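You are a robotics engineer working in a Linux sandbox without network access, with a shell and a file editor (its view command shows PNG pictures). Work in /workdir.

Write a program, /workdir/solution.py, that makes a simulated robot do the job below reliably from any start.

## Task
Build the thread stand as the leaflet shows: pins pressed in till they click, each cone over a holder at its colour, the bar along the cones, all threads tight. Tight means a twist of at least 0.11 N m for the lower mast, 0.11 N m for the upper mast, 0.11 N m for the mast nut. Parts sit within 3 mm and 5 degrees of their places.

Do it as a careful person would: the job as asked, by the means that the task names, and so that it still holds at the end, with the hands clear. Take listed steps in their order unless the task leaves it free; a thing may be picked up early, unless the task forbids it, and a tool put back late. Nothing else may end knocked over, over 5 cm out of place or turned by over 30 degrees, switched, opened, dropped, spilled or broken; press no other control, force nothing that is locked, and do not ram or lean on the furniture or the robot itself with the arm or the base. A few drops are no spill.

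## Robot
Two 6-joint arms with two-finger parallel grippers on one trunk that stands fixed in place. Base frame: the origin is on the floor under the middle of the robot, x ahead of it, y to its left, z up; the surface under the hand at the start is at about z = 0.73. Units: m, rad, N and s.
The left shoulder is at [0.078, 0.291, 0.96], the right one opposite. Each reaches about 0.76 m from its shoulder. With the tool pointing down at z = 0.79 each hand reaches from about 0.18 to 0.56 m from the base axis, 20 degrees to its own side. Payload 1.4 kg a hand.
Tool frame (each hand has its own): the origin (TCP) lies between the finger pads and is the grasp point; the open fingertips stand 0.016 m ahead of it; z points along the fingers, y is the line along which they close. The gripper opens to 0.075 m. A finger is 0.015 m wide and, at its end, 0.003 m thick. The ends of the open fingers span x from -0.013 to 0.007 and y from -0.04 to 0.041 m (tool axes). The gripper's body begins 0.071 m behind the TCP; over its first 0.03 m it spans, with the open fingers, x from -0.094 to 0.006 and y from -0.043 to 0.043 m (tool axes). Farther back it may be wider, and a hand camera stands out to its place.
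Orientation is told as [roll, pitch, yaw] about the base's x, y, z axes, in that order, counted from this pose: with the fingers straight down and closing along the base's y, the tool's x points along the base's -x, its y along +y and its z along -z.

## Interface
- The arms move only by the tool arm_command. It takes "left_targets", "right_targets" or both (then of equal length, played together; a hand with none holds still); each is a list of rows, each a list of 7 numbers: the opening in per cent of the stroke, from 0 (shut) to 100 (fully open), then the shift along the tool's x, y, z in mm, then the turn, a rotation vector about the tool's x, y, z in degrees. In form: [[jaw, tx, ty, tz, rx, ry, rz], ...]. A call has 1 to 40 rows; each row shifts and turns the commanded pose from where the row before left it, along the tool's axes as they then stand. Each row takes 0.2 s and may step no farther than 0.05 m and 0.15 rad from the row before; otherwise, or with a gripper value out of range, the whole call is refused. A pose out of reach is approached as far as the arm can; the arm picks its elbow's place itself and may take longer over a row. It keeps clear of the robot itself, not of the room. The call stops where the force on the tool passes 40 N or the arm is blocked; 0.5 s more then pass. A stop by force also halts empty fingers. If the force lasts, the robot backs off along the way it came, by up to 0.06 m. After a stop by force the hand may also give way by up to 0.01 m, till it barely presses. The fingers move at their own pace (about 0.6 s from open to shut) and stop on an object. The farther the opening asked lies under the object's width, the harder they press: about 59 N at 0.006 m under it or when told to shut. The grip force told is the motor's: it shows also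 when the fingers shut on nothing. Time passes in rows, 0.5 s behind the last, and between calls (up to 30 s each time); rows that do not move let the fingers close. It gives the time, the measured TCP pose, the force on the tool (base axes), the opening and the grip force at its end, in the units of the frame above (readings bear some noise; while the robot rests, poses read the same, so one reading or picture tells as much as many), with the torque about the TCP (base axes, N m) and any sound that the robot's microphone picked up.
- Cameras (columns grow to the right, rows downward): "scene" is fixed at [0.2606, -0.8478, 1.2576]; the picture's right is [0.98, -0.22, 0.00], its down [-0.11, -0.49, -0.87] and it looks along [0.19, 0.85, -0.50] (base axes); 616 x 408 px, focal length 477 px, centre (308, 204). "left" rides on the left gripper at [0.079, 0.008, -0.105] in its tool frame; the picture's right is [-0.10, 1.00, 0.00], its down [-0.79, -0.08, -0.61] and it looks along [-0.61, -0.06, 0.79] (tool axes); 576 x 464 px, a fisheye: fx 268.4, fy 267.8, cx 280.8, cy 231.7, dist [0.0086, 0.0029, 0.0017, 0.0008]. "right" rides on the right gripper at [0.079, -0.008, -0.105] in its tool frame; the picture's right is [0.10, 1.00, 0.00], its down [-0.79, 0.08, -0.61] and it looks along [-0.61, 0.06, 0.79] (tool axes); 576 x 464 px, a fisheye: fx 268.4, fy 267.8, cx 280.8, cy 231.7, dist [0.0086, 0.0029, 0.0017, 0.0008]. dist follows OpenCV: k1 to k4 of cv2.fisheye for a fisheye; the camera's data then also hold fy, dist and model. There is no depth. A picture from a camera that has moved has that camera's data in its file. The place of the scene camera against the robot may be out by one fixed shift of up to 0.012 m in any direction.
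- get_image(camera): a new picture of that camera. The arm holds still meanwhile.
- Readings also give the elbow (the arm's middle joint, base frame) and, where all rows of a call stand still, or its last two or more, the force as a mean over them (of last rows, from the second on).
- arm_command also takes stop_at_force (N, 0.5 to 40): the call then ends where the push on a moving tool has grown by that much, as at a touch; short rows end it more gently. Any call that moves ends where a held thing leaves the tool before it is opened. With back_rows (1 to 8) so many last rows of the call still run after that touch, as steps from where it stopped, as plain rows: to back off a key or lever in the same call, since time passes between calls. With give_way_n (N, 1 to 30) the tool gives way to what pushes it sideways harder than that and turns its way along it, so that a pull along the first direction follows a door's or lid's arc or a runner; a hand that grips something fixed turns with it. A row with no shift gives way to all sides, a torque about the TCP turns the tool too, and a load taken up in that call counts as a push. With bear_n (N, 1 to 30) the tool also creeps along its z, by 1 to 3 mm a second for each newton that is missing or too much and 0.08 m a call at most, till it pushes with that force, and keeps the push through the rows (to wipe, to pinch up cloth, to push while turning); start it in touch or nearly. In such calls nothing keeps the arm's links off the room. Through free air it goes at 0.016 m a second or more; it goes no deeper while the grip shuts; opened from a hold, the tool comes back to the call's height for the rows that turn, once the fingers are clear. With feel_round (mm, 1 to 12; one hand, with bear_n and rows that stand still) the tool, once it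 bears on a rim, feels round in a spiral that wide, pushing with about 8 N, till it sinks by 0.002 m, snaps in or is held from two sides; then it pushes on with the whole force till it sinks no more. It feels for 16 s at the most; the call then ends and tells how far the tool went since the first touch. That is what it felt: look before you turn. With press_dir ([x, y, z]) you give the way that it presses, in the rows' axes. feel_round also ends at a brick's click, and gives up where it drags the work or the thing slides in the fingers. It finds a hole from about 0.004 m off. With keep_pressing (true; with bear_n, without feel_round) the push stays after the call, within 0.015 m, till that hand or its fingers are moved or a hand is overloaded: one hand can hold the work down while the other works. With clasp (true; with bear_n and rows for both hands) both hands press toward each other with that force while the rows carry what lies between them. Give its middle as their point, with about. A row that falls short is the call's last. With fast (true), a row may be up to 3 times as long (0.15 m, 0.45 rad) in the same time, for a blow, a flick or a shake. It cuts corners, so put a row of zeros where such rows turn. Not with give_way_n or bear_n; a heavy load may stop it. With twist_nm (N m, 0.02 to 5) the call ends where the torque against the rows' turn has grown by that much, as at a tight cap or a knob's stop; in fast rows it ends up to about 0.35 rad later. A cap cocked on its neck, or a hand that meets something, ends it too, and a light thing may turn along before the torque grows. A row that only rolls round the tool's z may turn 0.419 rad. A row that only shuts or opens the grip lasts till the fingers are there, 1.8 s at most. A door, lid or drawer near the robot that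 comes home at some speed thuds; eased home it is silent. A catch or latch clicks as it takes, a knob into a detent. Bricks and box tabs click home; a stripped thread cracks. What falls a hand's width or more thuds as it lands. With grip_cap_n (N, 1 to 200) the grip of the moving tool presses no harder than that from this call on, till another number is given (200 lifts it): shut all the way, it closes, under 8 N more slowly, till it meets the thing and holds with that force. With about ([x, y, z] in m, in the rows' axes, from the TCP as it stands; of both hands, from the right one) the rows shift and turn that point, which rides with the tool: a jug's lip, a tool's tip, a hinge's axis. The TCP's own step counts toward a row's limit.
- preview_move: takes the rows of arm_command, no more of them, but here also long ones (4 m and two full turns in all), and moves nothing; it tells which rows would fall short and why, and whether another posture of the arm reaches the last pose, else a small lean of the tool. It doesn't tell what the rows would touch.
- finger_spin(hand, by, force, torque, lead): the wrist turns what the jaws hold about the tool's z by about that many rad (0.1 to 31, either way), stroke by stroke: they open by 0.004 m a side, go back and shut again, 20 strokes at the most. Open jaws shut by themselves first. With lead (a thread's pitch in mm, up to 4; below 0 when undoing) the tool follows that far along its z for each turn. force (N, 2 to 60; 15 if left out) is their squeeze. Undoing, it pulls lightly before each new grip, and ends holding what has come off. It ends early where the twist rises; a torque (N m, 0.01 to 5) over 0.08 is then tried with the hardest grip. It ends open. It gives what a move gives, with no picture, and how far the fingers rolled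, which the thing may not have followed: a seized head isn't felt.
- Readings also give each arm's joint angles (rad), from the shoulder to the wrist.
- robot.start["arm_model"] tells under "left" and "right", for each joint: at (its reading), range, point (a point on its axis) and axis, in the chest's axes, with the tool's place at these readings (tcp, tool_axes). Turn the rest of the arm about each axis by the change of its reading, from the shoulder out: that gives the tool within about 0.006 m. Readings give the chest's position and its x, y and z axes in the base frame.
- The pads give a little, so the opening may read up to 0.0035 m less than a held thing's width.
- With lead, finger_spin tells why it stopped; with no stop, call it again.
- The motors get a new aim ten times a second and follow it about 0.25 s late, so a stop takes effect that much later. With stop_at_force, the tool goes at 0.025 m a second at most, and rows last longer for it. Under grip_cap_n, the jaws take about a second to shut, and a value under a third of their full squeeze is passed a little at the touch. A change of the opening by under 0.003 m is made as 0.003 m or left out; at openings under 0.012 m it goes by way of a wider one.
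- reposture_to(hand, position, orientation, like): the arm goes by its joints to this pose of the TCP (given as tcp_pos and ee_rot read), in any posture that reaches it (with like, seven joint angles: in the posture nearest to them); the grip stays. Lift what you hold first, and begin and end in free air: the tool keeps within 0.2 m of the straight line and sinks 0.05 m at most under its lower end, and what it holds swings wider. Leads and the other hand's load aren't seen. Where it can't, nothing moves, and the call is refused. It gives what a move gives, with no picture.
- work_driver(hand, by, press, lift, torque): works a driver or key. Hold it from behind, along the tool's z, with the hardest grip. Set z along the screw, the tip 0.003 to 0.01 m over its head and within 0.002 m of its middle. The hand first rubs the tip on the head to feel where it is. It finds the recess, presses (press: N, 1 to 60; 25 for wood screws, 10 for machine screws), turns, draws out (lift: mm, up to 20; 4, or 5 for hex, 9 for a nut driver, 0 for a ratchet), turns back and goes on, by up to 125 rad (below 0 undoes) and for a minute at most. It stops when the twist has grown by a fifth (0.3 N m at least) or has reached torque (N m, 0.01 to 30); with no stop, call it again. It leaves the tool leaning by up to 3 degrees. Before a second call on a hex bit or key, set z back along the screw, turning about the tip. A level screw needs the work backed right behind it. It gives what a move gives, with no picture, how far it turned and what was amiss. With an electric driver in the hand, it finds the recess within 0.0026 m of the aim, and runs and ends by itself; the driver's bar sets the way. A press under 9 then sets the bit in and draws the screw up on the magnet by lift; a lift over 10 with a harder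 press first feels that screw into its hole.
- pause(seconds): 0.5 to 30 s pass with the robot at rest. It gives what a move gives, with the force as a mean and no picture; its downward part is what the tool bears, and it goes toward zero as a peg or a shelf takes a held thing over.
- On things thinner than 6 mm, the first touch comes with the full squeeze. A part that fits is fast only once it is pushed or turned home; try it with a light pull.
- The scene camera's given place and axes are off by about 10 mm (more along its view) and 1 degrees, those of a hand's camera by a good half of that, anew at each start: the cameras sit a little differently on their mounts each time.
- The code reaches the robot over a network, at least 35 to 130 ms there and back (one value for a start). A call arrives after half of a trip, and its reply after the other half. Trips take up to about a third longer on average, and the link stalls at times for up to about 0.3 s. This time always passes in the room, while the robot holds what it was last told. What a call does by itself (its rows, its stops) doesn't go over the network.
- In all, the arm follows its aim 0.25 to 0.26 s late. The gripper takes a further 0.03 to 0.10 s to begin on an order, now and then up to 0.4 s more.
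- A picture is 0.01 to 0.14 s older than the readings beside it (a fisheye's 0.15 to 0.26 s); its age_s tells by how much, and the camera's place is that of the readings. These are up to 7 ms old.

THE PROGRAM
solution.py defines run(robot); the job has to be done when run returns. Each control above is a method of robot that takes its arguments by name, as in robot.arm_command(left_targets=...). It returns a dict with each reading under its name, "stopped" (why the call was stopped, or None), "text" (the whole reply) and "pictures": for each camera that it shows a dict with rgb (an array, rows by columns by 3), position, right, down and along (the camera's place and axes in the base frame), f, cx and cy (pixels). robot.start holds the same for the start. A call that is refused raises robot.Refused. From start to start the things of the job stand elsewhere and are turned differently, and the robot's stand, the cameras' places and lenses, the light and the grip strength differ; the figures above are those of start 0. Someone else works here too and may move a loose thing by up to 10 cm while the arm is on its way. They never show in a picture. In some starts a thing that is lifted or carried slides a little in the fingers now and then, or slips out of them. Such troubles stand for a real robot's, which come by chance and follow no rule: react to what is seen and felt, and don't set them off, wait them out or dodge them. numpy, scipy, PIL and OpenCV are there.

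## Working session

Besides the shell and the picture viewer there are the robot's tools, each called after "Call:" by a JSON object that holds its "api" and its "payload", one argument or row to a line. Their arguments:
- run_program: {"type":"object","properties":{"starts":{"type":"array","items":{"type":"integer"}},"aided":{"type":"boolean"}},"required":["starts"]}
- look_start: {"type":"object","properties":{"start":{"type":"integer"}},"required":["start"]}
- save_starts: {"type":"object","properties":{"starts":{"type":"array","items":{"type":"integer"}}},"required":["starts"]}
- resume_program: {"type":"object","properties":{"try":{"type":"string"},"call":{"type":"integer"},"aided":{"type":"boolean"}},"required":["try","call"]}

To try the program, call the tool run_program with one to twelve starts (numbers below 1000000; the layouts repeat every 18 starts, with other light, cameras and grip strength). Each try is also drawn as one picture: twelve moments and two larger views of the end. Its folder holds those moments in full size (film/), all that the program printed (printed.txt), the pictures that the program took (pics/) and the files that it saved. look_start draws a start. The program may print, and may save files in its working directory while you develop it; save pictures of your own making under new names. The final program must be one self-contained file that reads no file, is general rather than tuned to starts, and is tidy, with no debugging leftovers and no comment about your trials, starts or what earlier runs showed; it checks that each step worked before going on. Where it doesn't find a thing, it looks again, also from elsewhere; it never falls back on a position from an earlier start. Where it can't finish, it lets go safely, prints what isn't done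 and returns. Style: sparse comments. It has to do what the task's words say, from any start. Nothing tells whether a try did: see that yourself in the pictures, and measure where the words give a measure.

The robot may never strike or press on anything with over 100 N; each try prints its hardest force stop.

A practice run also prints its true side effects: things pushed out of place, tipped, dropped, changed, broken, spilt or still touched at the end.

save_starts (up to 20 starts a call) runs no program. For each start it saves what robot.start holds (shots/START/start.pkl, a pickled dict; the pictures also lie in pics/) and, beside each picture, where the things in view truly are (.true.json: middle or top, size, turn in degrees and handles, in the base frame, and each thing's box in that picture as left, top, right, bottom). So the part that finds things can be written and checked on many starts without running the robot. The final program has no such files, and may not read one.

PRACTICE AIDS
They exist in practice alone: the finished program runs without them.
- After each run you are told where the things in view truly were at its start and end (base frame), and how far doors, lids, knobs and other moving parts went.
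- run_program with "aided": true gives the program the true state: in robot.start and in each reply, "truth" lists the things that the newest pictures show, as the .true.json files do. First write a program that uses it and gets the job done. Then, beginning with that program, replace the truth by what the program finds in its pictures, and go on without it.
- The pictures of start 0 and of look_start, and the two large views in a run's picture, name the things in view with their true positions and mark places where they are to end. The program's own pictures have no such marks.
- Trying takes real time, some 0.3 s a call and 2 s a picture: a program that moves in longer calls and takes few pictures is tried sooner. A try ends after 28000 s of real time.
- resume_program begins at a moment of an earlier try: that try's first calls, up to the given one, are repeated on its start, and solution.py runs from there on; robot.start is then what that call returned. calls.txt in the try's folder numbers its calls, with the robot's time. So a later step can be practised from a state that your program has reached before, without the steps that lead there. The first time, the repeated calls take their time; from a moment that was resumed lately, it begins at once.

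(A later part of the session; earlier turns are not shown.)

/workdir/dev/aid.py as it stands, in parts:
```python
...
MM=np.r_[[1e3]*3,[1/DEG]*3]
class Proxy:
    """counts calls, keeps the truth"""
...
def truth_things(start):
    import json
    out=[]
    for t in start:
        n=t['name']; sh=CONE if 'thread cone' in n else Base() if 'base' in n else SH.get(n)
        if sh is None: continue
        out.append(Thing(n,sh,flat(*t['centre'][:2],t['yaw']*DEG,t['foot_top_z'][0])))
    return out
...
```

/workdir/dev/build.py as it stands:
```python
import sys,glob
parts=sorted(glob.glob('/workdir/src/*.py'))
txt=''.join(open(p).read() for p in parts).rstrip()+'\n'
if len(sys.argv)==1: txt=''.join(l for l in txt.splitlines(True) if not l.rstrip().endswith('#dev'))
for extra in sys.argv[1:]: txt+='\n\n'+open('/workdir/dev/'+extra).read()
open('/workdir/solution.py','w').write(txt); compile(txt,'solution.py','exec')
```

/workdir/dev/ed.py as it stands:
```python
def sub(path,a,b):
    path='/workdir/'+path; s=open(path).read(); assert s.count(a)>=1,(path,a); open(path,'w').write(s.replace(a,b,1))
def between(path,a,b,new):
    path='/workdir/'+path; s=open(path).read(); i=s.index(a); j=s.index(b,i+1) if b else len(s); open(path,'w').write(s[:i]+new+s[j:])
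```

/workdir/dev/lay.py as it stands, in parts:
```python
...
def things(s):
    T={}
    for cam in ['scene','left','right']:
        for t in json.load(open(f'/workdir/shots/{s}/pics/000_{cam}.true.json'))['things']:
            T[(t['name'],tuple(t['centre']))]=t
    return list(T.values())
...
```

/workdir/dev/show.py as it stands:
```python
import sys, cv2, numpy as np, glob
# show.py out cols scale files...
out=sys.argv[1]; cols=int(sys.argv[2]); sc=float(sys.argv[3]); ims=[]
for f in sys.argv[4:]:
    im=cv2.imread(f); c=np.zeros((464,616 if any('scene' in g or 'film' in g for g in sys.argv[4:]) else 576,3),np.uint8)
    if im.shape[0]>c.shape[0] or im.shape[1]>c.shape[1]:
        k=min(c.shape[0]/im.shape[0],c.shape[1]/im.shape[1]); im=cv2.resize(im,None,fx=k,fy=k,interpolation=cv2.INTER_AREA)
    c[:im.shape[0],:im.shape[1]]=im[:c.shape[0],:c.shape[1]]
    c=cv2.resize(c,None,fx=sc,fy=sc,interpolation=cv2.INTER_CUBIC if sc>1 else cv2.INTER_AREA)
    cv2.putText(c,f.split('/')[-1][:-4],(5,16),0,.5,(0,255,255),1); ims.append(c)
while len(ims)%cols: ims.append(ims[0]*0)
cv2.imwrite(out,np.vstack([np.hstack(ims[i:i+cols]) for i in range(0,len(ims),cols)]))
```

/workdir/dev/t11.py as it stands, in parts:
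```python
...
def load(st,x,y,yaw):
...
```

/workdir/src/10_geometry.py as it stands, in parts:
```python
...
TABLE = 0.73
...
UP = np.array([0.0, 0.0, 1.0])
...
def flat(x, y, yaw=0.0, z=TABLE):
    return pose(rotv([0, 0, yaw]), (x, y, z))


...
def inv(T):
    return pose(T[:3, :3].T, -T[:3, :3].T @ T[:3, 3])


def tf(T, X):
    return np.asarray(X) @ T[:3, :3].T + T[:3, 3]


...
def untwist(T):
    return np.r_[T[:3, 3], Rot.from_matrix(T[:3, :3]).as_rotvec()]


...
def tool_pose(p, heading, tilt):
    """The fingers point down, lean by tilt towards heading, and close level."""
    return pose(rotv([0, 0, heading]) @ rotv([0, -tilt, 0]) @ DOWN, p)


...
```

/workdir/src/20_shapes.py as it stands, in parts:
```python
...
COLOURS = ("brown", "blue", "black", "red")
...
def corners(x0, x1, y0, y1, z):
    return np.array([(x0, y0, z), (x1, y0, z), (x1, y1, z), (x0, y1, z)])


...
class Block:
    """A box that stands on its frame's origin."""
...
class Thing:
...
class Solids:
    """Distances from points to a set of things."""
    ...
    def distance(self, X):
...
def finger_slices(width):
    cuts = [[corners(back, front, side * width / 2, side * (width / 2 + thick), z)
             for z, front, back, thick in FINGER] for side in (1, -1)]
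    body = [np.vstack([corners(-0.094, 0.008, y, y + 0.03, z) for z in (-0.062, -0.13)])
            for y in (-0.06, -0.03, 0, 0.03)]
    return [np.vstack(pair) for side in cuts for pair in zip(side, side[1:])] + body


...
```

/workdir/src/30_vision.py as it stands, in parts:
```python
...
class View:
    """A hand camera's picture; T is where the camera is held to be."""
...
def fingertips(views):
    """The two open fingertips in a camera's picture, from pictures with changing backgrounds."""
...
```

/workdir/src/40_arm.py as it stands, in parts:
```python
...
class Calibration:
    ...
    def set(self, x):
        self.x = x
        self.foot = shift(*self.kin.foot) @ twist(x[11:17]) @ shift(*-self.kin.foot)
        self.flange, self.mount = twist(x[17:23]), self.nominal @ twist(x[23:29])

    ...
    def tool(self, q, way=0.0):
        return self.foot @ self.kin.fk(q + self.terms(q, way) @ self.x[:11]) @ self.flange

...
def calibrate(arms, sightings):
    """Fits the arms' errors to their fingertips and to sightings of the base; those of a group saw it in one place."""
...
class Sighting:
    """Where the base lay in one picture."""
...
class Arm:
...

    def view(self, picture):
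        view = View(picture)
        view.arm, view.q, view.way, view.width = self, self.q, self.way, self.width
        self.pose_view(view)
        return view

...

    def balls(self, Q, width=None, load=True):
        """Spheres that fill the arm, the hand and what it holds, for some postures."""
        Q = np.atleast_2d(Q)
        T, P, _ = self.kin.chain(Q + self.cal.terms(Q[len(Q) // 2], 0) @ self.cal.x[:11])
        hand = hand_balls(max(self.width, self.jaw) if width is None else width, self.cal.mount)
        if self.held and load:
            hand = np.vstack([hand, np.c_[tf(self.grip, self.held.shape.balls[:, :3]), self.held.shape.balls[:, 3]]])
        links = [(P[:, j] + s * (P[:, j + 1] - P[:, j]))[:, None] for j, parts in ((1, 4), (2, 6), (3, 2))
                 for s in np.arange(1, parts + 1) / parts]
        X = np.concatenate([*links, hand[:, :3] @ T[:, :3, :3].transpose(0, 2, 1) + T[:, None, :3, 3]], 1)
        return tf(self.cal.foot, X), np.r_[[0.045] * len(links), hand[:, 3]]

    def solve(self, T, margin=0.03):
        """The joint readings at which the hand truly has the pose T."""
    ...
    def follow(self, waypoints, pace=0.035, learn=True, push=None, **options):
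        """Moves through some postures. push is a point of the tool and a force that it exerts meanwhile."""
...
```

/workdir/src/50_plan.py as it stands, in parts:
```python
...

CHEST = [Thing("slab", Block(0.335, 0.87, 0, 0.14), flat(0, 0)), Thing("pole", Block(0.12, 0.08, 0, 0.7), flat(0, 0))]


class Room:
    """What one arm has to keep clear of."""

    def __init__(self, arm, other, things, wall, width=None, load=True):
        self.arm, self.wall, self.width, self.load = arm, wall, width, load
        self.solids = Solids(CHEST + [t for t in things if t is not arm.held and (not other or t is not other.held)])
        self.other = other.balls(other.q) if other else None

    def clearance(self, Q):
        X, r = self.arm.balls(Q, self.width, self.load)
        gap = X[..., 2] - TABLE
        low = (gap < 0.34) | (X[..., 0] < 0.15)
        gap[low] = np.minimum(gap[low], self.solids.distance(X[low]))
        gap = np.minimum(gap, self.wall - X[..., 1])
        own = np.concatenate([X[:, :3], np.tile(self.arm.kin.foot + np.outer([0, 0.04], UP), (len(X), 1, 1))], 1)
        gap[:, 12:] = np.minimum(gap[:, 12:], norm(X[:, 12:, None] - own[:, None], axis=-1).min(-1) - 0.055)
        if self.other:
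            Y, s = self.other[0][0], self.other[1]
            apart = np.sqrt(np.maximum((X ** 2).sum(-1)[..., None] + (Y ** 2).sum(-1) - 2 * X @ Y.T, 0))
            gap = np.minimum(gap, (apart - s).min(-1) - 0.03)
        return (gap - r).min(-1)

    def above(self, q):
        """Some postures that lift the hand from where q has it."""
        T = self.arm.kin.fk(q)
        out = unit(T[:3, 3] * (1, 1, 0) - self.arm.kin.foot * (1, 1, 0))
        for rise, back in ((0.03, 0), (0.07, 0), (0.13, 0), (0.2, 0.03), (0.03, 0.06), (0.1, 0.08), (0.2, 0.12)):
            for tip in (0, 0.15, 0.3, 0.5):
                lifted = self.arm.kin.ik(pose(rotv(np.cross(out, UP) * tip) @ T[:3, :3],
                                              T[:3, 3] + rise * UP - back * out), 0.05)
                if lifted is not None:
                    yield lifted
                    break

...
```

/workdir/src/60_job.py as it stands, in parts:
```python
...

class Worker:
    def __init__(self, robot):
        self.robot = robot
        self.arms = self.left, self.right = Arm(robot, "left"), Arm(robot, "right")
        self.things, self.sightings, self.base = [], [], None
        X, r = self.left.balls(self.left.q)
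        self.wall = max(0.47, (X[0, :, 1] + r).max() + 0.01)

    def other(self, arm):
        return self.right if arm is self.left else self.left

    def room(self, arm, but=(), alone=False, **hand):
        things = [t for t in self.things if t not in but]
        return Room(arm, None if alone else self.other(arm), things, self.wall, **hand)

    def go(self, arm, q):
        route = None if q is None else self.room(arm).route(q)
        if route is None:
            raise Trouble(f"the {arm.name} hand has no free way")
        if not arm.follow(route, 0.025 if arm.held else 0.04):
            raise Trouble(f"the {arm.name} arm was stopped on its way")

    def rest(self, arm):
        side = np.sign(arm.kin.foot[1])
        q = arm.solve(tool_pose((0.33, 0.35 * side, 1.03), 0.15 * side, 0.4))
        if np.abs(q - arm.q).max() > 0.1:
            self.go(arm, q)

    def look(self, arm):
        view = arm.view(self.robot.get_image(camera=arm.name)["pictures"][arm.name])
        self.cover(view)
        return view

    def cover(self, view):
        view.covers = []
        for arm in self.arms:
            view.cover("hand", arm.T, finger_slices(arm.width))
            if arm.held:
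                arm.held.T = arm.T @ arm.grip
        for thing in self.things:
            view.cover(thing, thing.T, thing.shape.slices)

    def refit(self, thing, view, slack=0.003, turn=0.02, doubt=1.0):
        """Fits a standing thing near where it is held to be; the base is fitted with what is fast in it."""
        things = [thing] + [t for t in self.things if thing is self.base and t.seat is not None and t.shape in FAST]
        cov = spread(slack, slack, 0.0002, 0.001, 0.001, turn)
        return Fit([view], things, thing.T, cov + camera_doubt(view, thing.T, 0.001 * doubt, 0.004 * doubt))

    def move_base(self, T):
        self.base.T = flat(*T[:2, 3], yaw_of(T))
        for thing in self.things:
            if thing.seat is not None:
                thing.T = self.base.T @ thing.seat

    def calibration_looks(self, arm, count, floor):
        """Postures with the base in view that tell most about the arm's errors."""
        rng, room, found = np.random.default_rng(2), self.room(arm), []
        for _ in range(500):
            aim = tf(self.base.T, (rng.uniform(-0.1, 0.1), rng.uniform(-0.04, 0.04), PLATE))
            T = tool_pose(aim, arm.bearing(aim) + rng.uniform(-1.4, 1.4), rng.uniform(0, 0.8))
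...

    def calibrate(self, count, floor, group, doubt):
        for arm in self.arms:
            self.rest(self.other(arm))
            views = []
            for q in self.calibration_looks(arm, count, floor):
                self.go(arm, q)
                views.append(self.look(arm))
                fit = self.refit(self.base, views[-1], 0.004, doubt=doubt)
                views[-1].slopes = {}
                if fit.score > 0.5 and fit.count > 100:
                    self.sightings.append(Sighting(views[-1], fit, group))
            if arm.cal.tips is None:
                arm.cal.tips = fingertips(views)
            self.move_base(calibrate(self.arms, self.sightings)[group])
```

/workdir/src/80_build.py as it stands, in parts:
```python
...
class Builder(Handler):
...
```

```bash
cd /workdir
cat dev/lay.py; ls runs/00[1-4]*/pics | head -60; cat dev/e2.py | head -30; cat dev/exp3.py
```

```text
import json, numpy as np, cv2, pickle
def things(s):
    T={}
    for cam in ['scene','left','right']:
        for t in json.load(open(f'/workdir/shots/{s}/pics/000_{cam}.true.json'))['things']:
            T[(t['name'],tuple(t['centre']))]=t
    return list(T.values())
if __name__=='__main__':
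  ims=[]
  names=set()
  for s in range(18):
    im=np.full((400,500,3),255,np.uint8)
    def P(x,y): return (int(250-y*400),int(400-x*400))
    for t in things(s):
        names.add(t['name'])
        x,y,z=t['centre']
        r=((P(x,y)),(t['size'][1]*400,t['size'][0]*400),-t['yaw'])
        col={'red':(0,0,255),'blu':(255,0,0),'bro':(30,70,130),'bla':(0,0,0),'thr':(0,200,255),'mas':(255,0,255),'low':(0,0,0),'upp':(150,150,150)}.get(t['name'][:3],(0,150,0))
        cv2.polylines(im,[cv2.boxPoints(r).astype(np.int32)],True,col,2)
    d=pickle.load(open(f'/workdir/shots/{s}/start.pkl','rb'))
    for h in ['left','right']:
        p=d['arm_model'][h]['point'][0]
        cv2.circle(im,P(p[0],p[1]),4,(0,0,0),-1)
        cv2.circle(im,P(p[0],p[1]),int(.6*400),(200,200,200),1)
    cv2.putText(im,str(s),(10,30),0,1,(0,0,0),2)
    cv2.rectangle(im,(0,0),(499,399),(0,0,0))
    ims.append(im)
    print(s,[ (t['centre'],t['yaw']) for t in things(s) if t['name'] in('cone stand base','mast nut','lower mast')],d['chest position'],d['arm_model']['left']['point'][0], d['pictures']['scene']['position'], round(d['pictures']['scene']['f']),d['pictures']['left']['f'],d['pictures']['left']['rgb'].shape)
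  ims+= [np.full((400,500,3),255,np.uint8)]*2
  cv2.imwrite('/workdir/v/lay.png',np.vstack([np.hstack(ims[4*i:4*i+4]) for i in range(5)]))
  print(names)
  for s in range(18):
    for t in things(s):
        if 'nut' in t['name']: print(t)
runs/002_start1/pics:
000_left.json
000_left.png
000_right.json
000_right.png
000_scene.json
000_scene.png

runs/003_start0/pics:
000_left.json
000_left.png
000_right.json
000_right.png
000_scene.json
000_scene.png
029_left.json
029_left.png
031_left.json
031_left.png
035_left.json
035_left.png
037_left.json
037_left.png
039_left.json
039_left.png
042_left.json
042_left.png
044_left.json
044_left.png
046_left.json
046_left.png
049_right.json
049_right.png
050_scene.json
050_scene.png
053_right.json
053_right.png

runs/004_start12/pics:
000_left.json
000_left.png
000_right.json
000_right.png
000_scene.json
000_scene.png
005_left.json
005_left.png
009_left.json
009_left.png
014_left.json
014_left.png
018_left.json
018_left.png
022_left.json
022_left.png
024_left.json
024_left.png
026_left.json
026_left.png
028_left.json
def run(robot):
    w=Worker(Proxy(robot)); aided_world(w); a=w.left; rng=np.random.default_rng(0); out=[]
    for phase in range(3):
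        if phase==0: w.rest(w.right)
        else:
            w.rest(a)
            w.go(w.right,w.right.solve(tool_pose((.42,-.08,.98),.3+phase*.5,.5)))
        w.go(a,a.solve(tool_pose((.40,.16,.98),-.3,.4)))
        k=0
        while k<(150 if phase==0 else 60):
            p=rng.uniform([.18,-.15,.77],[.36,.55,1.08]) if phase==0 else rng.uniform([.25,-.2,.8],[.55,.05,1.1])
            room=w.room(a); q=a.kin.ik(tool_pose(p,room.bearing(p)+rng.uniform(-1.3,1.3),rng.uniform(-.1,1)),.05)
            if q is None or Room(a,w.right,[]).clearance(q)[0]>.05: continue
            Q=np.linspace(a.q,q,40); T=[a.command,*a.kin.fk(Q)[1:]]
            rows=[[100,*map(float,untwist(inv(x)@y)*MM)] for x,y in zip(T,T[1:])]
            d=robot.preview_move(left_targets=rows); k+=1
            out.append((phase,Q,w.right.q,d['text']))
    pickle.dump((out,robot.start),open('probe.pkl','wb'))
    print(out[0][3]); print(out[1][3]); print(out[-1][3])
def run(robot):
    s=robot.start; out=[]
    K={n:Kin(s['arm_model'][n],np.array(s['chest position'])) for n in('left','right')}
    C={n:pose(rpy(s[n+'_ee_rot']),s[n+'_tcp_pos']) for n in K}
    def go(n,T,still=0,step=.04,jaw=100,tag=None,**kw):
        d=untwist(inv(C[n])@T); m=int(max(1,np.ceil(norm(d[:3])/step),np.ceil(norm(d[3:])/.13)))
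        rows=[[jaw]+list(rotv(d[3:]*k/m).T@d[:3]/m*1000)+list(np.degrees(d[3:]/m)) for k in range(m)]+[[jaw,0,0,0,0,0,0]]*still
        r=robot.arm_command(**{n+'_targets':[[float(x) for x in r] for r in rows]},**kw); C[n]=T
        if 'reach' in r['text']: print('short',tag)
        out.append(dict(n=n,cmd=T,r=r,tag=tag)); return r
    def at(n,p,tilt=0,yaw=0):
        a=np.arctan2(p[1]-K[n].foot[1],p[0]-K[n].foot[0])
        return pose(rotv([0,0,a])@rotv([0,-np.radians(tilt),0])@rpy([0,0,np.radians(yaw)]),p)
    go('right',at('right',[.25,-.4,.98],10))
    for pi,T in enumerate([at('left',[.42,.05,.9],10),at('left',[.3,.25,.9],0)]):
        go('left',T,2); q0=K['left'].ik(T)
        for j in range(6):
            for k,a in enumerate([.06,.05,.04,.03,.02,.01,0,-.01,-.02,-.025,-.03,-.033,-.036,-.04,0,.02,0]):
                q=q0.copy(); q[j]+=a; go('left',K['left'].fk(q),2,tag=(pi,j,k))
    go('left',at('left',[.35,.08,.93],0,0),2)
    for p,t,y in [([.33,-.12,.90],0,70),([.40,-.1,.88],20,40)]:
        T=pose(rotv([0,0,np.radians(y)])@rotv([0,-np.radians(t+25),0])@R0,p); go('right',T,2); d=robot.get_image(camera='right'); d['arm']='right'; d['state']=out[-1]['r']; LOG.append(d)
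    robot.get_image(camera='scene')
    pickle.dump((dict(s),out,LOG),open('log.pkl','wb'))
```

```bash
cd /workdir; python3 dev/show.py /tmp/a.png 4 0.6 $(for s in 0 1 2 5 7 11; do echo shots/$s/pics/000_left.png shots/$s/pics/000_right.png; done); ls shots/0 shots/0/pics
```

```text
shots/0:
pics
start.pkl

shots/0/pics:
000_left.json
000_left.png
000_left.true.json
000_right.json
000_right.png
000_right.true.json
000_scene.json
000_scene.png
000_scene.true.json
```

View /tmp/a.png

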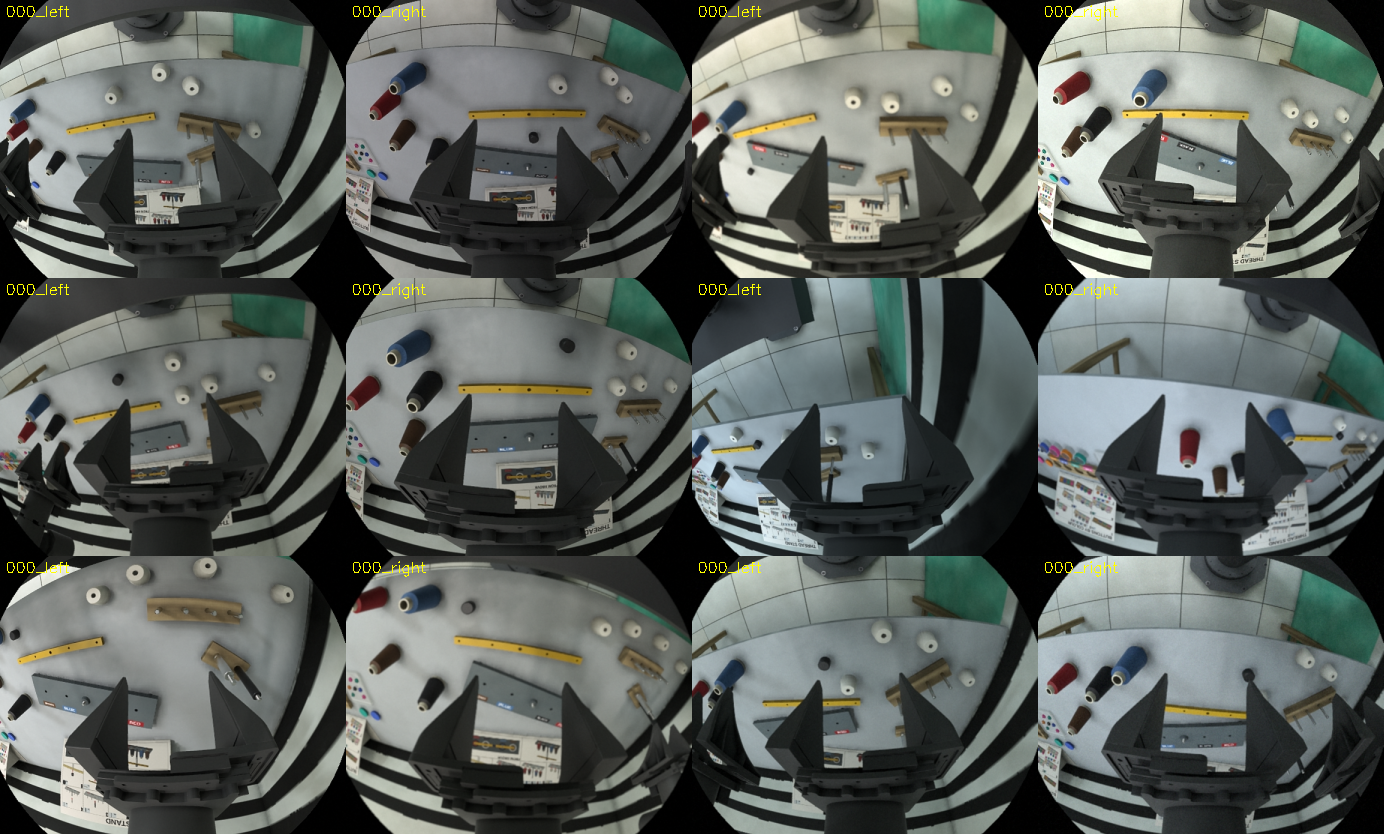

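View /workdir/v/lay.png

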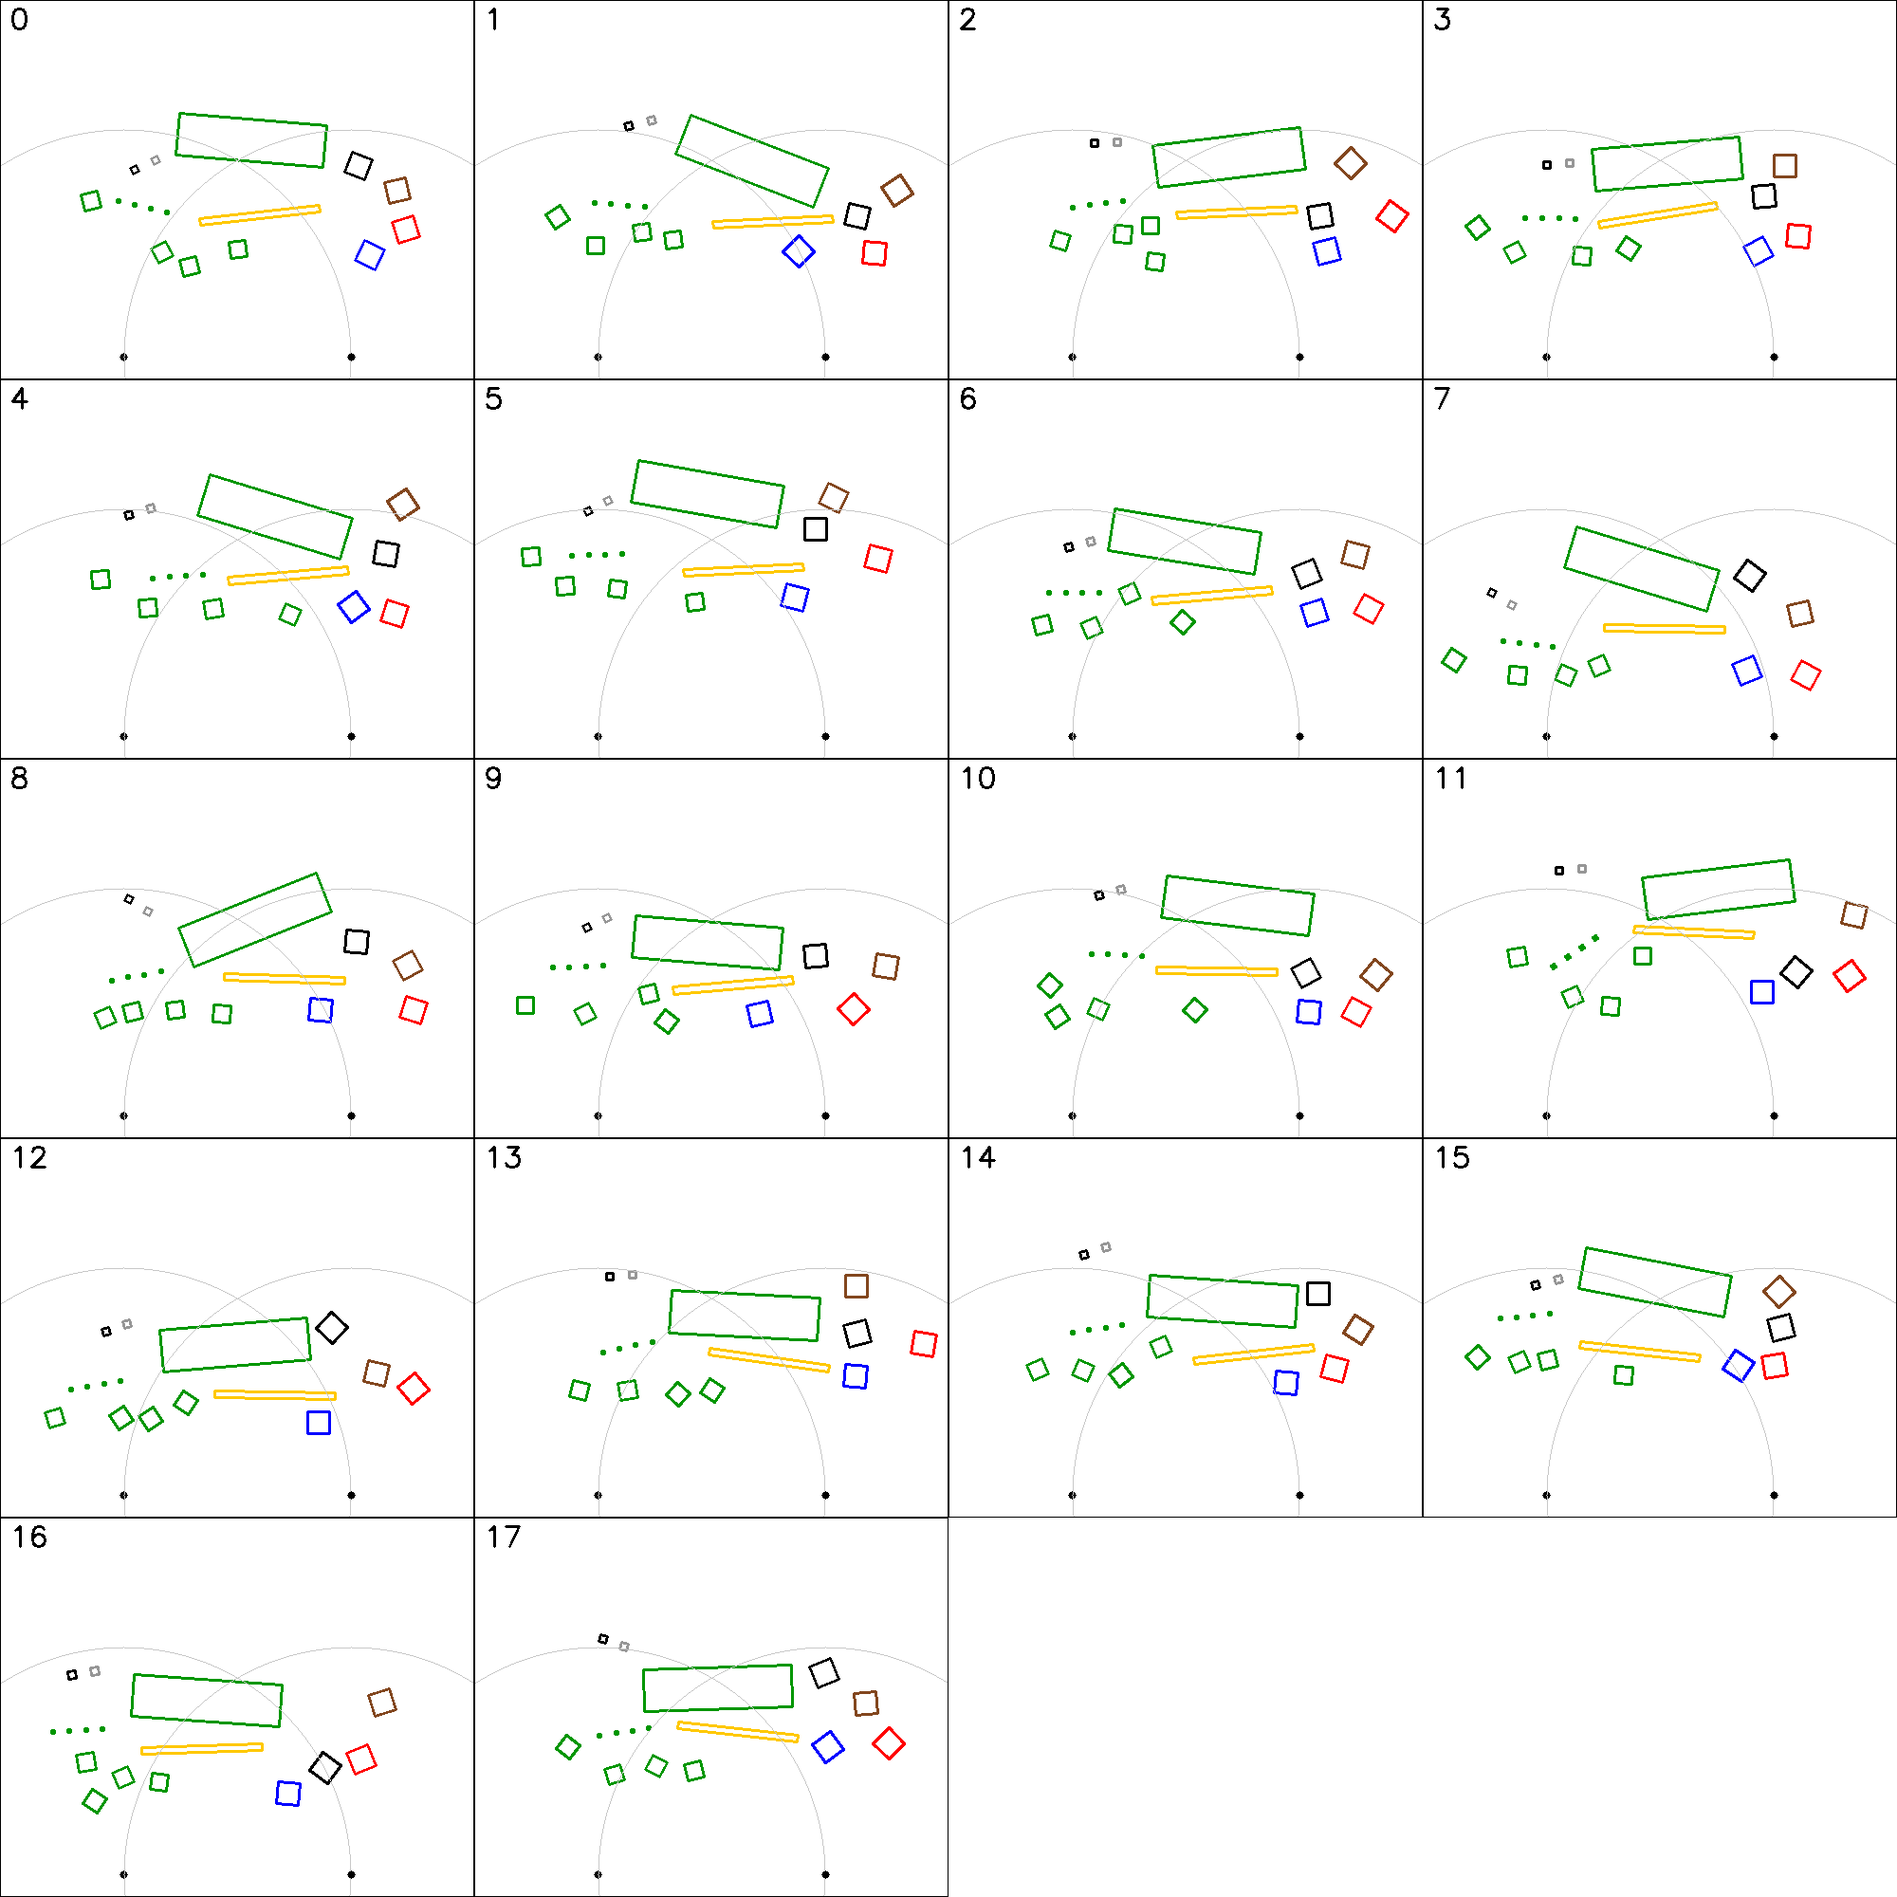

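```bash
cd /workdir; python3 - <<'EOF'
import sys; sys.path.insert(0,'dev')
from ed import *
between('src/50_plan.py','class Room:','    def above(','''class Room:
    """What one arm has to keep clear of."""

    def __init__(self, arm, other, things, bounds, width=None, load=True):
        self.arm, self.bounds, self.width, self.load = arm, bounds, width, load
        self.solids = Solids(CHEST + [t for t in things if t is not arm.held and (not other or t is not other.held)])
        self.other = other.balls(other.q) if other else None

    def clearance(self, Q):
        X, r = self.arm.balls(Q, self.width, self.load)
        gap = X[..., 2] - TABLE
        low = (gap < 0.34) | (X[..., 0] < 0.15)
        gap[low] = np.minimum(gap[low], self.solids.distance(X[low]))
        left, right, far = self.bounds
        beside = np.maximum(X[..., 1] - right, X[..., 2] - TABLE - 0.28)
        behind = np.maximum(0.8 * (far - X[..., 0]) + 0.58 * (X[..., 2] - TABLE), X[..., 2] - TABLE - 0.28)
        gap = np.min([gap, left - X[..., 1], beside, behind], axis=0)
        own = np.concatenate([X[:, :3], np.tile(self.arm.kin.foot + np.outer([0, 0.04], UP), (len(X), 1, 1))], 1)
        gap[:, 12:] = np.minimum(gap[:, 12:], norm(X[:, 12:, None] - own[:, None], axis=-1).min(-1) - 0.055)
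        if self.other:
            Y, s = self.other[0][0], self.other[1]
            apart = np.sqrt(np.maximum((X ** 2).sum(-1)[..., None] + (Y ** 2).sum(-1) - 2 * X @ Y.T, 0))
            gap = np.minimum(gap, (apart - s).min(-1) - 0.03)
        return (gap - r).min(-1)

''')
sub('src/50_plan.py','''flat(0, 0))]

''','''flat(0, 0))]
# The work area: a wall may stand to its left, other things to its right, and the leaflet leans back from its far end.
Bounds = namedtuple("Bounds", "left right far")

''')
sub('src/60_job.py','''        self.things, self.sightings, self.base = [], [], None
        X, r = self.left.balls(self.left.q)
        self.wall = max(0.47, (X[0, :, 1] + r).max() + 0.01)
''','''        self.things, self.sightings, self.base = [], [], None
        X, r = self.left.balls(self.left.q)
        self.bounds = Bounds(max(0.47, (X[0, :, 1] + r).max() + 0.01), -0.6, 0.55)
''')
sub('src/60_job.py','things, self.wall, **hand','things, self.bounds, **hand')
between('src/60_job.py','    def look(','    def refit(','''    def look(self, arm):
        view = View(self.robot.get_image(camera=arm.name)["pictures"][arm.name])
        view.arm, view.q, view.way = arm, arm.q, arm.way
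        view.hands = [(a, a.q, a.way, a.width) for a in self.arms]
        self.cover(view)
        return view

    def cover(self, view):
        """Poses a view by the newest calibration, and notes what hides what in it."""
        view.T, view.covers = view.arm.cal.tool(view.q, view.way) @ view.arm.cal.mount, []
        for arm, q, way, width in view.hands:
            view.cover("hand", arm.cal.tool(q, way), finger_slices(width))
            if arm.held:
                arm.held.T = arm.T @ arm.grip
        for thing in self.things:
            view.cover(thing, thing.T, thing.shape.slices)

    def survey(self, offset=0.0):
        """Pictures of the whole work area from high up."""
        views = []
        for arm in self.arms:
            self.rest(self.other(arm))
            side = np.sign(arm.kin.foot[1])
            for x, y, z, heading, tilt in SURVEY:
                q = arm.solve(tool_pose((x + offset / 2, (y - offset) * side, z), (heading + 3 * offset) * side, tilt))
                route = None if q is None else self.room(arm).route(q)
                if route is not None and arm.follow(route, 0.04):
                    views.append(self.look(arm))
        return views

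''')
sub('src/60_job.py','class Worker:','''# Where a hand goes for an overview: x, y to its own side, z, heading to its own side, tilt.
SURVEY = ((0.27, 0.12, 1.01, -0.1, 0.05), (0.4, 0.12, 1.05, -0.1, 0.55), (0.39, 0.33, 1.05, 0.05, 0.5),
          (0.28, 0.33, 1.02, 0.25, 0.05))


class Worker:''')
between('src/40_arm.py','    def view(self, picture):','    def balls(','')
between('src/60_job.py','    def calibrate(self',None,'''    def calibrate(self, count, floor, group, doubt):
        """Looks at the base from many sides to learn the arms' errors. Gives the pictures."""
        every = []
        for arm in self.arms:
            self.rest(self.other(arm))
            views = []
            for q in self.calibration_looks(arm, count, floor):
                self.go(arm, q)
                views.append(self.look(arm))
                fit = self.refit(self.base, views[-1], 0.004, doubt=doubt)
                views[-1].slopes = {}
                if fit.score > 0.5 and fit.count > 100:
                    self.sightings.append(Sighting(views[-1], fit, group))
            if arm.cal.tips is None:
                arm.cal.tips = fingertips(views)
            self.move_base(calibrate(self.arms, self.sightings)[group])
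            every += views
        return every


''')
EOF
cat >> dev/aid.py <<'EOF'
def dump(obj,name):
    class P(pickle.Pickler):
        def persistent_id(s,o):
            if isinstance(o,(Lathe,Tinted)):
                for k,v in globals().items():
                    if v is o: return 'G'+k
            if isinstance(o,Proxy) or isinstance(o,np.ndarray) and o.size>100000 and o.dtype!=np.uint8: return 'N'
            if isinstance(o,type) and o.__name__ in globals() and globals()[o.__name__] is o and o.__module__==Thing.__module__: return 'G'+o.__name__
    with open(name,'wb') as f: P(f).dump(obj)
def undump(path):
    class U(pickle.Unpickler):
        def persistent_load(s,i): return None if i=='N' else globals()[i[1:]]
    return U(open(path,'rb')).load()
EOF
cat > dev/e14.py <<'EOF'
def run(robot):
    w=Builder(Proxy(robot)); truth={}
    look=w.look
    def look2(arm):
        v=look(arm)
        for t in w.robot.truth: truth[t['name'],tuple(t['centre'])]=t
        return v
    for t in robot.start['truth']: truth[t['name'],tuple(t['centre'])]=t
    w.look=look2
    w.things=[Thing('unknown',Block(.7,1.3,0,.15),flat(.52,0))]
    sv=w.survey()
    w.base=[t for t in truth_things(truth.values()) if 'base' in t.name][0]; w.base.shape.order=COLOURS; B0=w.base.T
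    w.things[0].shape.slices=[]
    w.things.append(w.base); w.bounds=w.bounds._replace(far=tf(B0,corners(-.195,.195,-.055,.055,0))[:,0].max()+.04)
    cv=w.calibrate(7,.9,0,8)
    del w.look
    print(len(sv),len(cv),len(w.sightings),np.array([s.misfit for s in w.sightings]),untwist(inv(B0)@w.base.T)*MM,sorted(set(k[0] for k in truth)))
    for v in sv+cv: v.slopes={}
    dump(dict(w=w,sv=sv,cv=cv,truth=list(truth.values()),B0=B0),'data.pk')
EOF
python3 dev/build.py aid.py e14.py; df -h /workdir | tail -1; du -sh runs
```

```text
/dev/vda        252G  2.1G   80G   3% /
606M	runs
```

Call:
{"api": "run_program", "payload": {
  "starts": [18,23],
  "aided": true
}}

```text
start 18: the program ran to its end; ended at 71 s after 48 calls; force stops 0; side effects: none; picture: runs/025_start18/film.png
truly, at the start (base frame, m): cone stand base middle [0.63, -0.038, 0.749], turned 85.0 degrees; cone holder middle [0.468, 0.385, 0.748], turned 102.0 degrees; brown thread cone middle [0.496, -0.423, 0.785], turned -168.0 degrees; cone holder middle [0.334, 0.197, 0.748], turned -62.0 degrees; blue thread cone middle [0.327, -0.35, 0.785], turned 153.0 degrees; cone holder middle [0.296, 0.125, 0.748], turned -77.0 degrees; black thread cone middle [0.56, -0.321, 0.785], turned -21.0 degrees; cone holder middle [0.342, -0.003, 0.748], turned -175.0 degrees; red thread cone middle [0.393, -0.447, 0.785], turned 16.0 degrees; thread guide bar middle [0.432, -0.061, 0.736], turned -84.0 degrees; spool pin middle [0.47, 0.312, 0.776], turned -14.0 degrees; spool pin middle [0.46, 0.269, 0.776], turned -14.0 degrees; spool pin middle [0.449, 0.227, 0.776], turned -14.0 degrees; spool pin middle [0.439, 0.184, 0.776], turned -14.0 degrees; lower mast middle [0.551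, 0.269, 0.807], turned 25.0 degrees; upper mast middle [0.576, 0.215, 0.804], turned 25.0 degrees
truly, at the end (base frame, m): cone stand base middle [0.63, -0.038, 0.749], turned 85.0 degrees; cone holder middle [0.468, 0.385, 0.748], turned 102.0 degrees; brown thread cone middle [0.496, -0.423, 0.785], turned -168.0 degrees; cone holder middle [0.334, 0.197, 0.748], turned -62.0 degrees; blue thread cone middle [0.327, -0.35, 0.785], turned 153.0 degrees; cone holder middle [0.296, 0.125, 0.748], turned -77.0 degrees; black thread cone middle [0.56, -0.321, 0.785], turned -21.0 degrees; cone holder middle [0.342, -0.003, 0.748], turned -175.0 degrees; red thread cone middle [0.393, -0.447, 0.785], turned 16.0 degrees; thread guide bar middle [0.432, -0.061, 0.736], turned -84.0 degrees; spool pin middle [0.47, 0.312, 0.776], turned -14.0 degrees; spool pin middle [0.46, 0.269, 0.776], turned -14.0 degrees; spool pin middle [0.449, 0.227, 0.776], turned -14.0 degrees; spool pin middle [0.439, 0.184, 0.776], turned -14.0 degrees; lower mast middle [0.551, 0.269, 0.807], turned 25.0 degrees; upper mast middle [0.576, 0.215, 0.804], turned 25.0 degrees
8 14 14 [2.85 0.6  0.47 0.78 0.57 0.35 0.26 4.05 3.03 0.71 2.65 2.71 1.7  2.64] [ 7.72 -5.41  0.    0.    0.    0.44] ['black thread cone', 'blue thread cone', 'brown thread cone', 'cone holder', 'cone stand base', 'lower mast', 'red thread cone', 'spool pin', 'thread guide bar', 'upper mast']

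start 23: the program ran to its end; ended at 69 s after 48 calls; force stops 0; side effects: none; picture: runs/025_start23/film.png
truly, at the start (base frame, m): cone stand base middle [0.697, 0.01, 0.749], turned 80.0 degrees; cone holder middle [0.531, 0.475, 0.748], turned 3.0 degrees; brown thread cone middle [0.686, -0.323, 0.785], turned -114.0 degrees; cone holder middle [0.453, 0.385, 0.748], turned -88.0 degrees; blue thread cone middle [0.424, -0.221, 0.785], turned -15.0 degrees; cone holder middle [0.447, 0.247, 0.748], turned -95.0 degrees; black thread cone middle [0.604, -0.275, 0.785], turned -90.0 degrees; cone holder middle [0.411, 0.041, 0.748], turned -84.0 degrees; red thread cone middle [0.527, -0.441, 0.785], turned 166.0 degrees; thread guide bar middle [0.496, -0.087, 0.736], turned -87.0 degrees; spool pin middle [0.534, 0.366, 0.776], turned 2.0 degrees; spool pin middle [0.536, 0.322, 0.776], turned 2.0 degrees; spool pin middle [0.537, 0.278, 0.776], turned 2.0 degrees; spool pin middle [0.539, 0.234, 0.776], turned 2.0 degrees; lower mast middle [0.652, 0.324, 0.807], turned 27.0 degrees; upper mast middle [0.68, 0.271, 0.804], turned 27.0 degrees
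truly, at the end (base frame, m): cone stand base middle [0.697, 0.01, 0.749], turned 80.0 degrees; cone holder middle [0.531, 0.475, 0.748], turned 3.0 degrees; brown thread cone middle [0.686, -0.323, 0.785], turned -114.0 degrees; cone holder middle [0.453, 0.385, 0.748], turned -88.0 degrees; blue thread cone middle [0.424, -0.221, 0.785], turned -15.0 degrees; cone holder middle [0.447, 0.247, 0.748], turned -95.0 degrees; black thread cone middle [0.604, -0.275, 0.785], turned -90.0 degrees; cone holder middle [0.411, 0.041, 0.748], turned -84.0 degrees; red thread cone middle [0.527, -0.441, 0.785], turned 166.0 degrees; thread guide bar middle [0.496, -0.087, 0.736], turned -87.0 degrees; spool pin middle [0.534, 0.366, 0.776], turned 2.0 degrees; spool pin middle [0.536, 0.322, 0.776], turned 2.0 degrees; spool pin middle [0.537, 0.278, 0.776], turned 2.0 degrees; spool pin middle [0.539, 0.234, 0.776], turned 2.0 degrees; lower mast middle [0.652, 0.324, 0.807], turned 27.0 degrees; upper mast middle [0.68, 0.271, 0.804], turned 27.0 degrees
8 14 14 [0.7  0.48 1.48 0.85 0.11 0.43 0.66 0.11 1.1  0.47 0.43 0.32 1.57 0.31] [-2.43 -0.92  0.    0.    0.    0.19] ['black thread cone', 'blue thread cone', 'brown thread cone', 'cone holder', 'cone stand base', 'lower mast', 'red thread cone', 'spool pin', 'thread guide bar', 'upper mast']
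```

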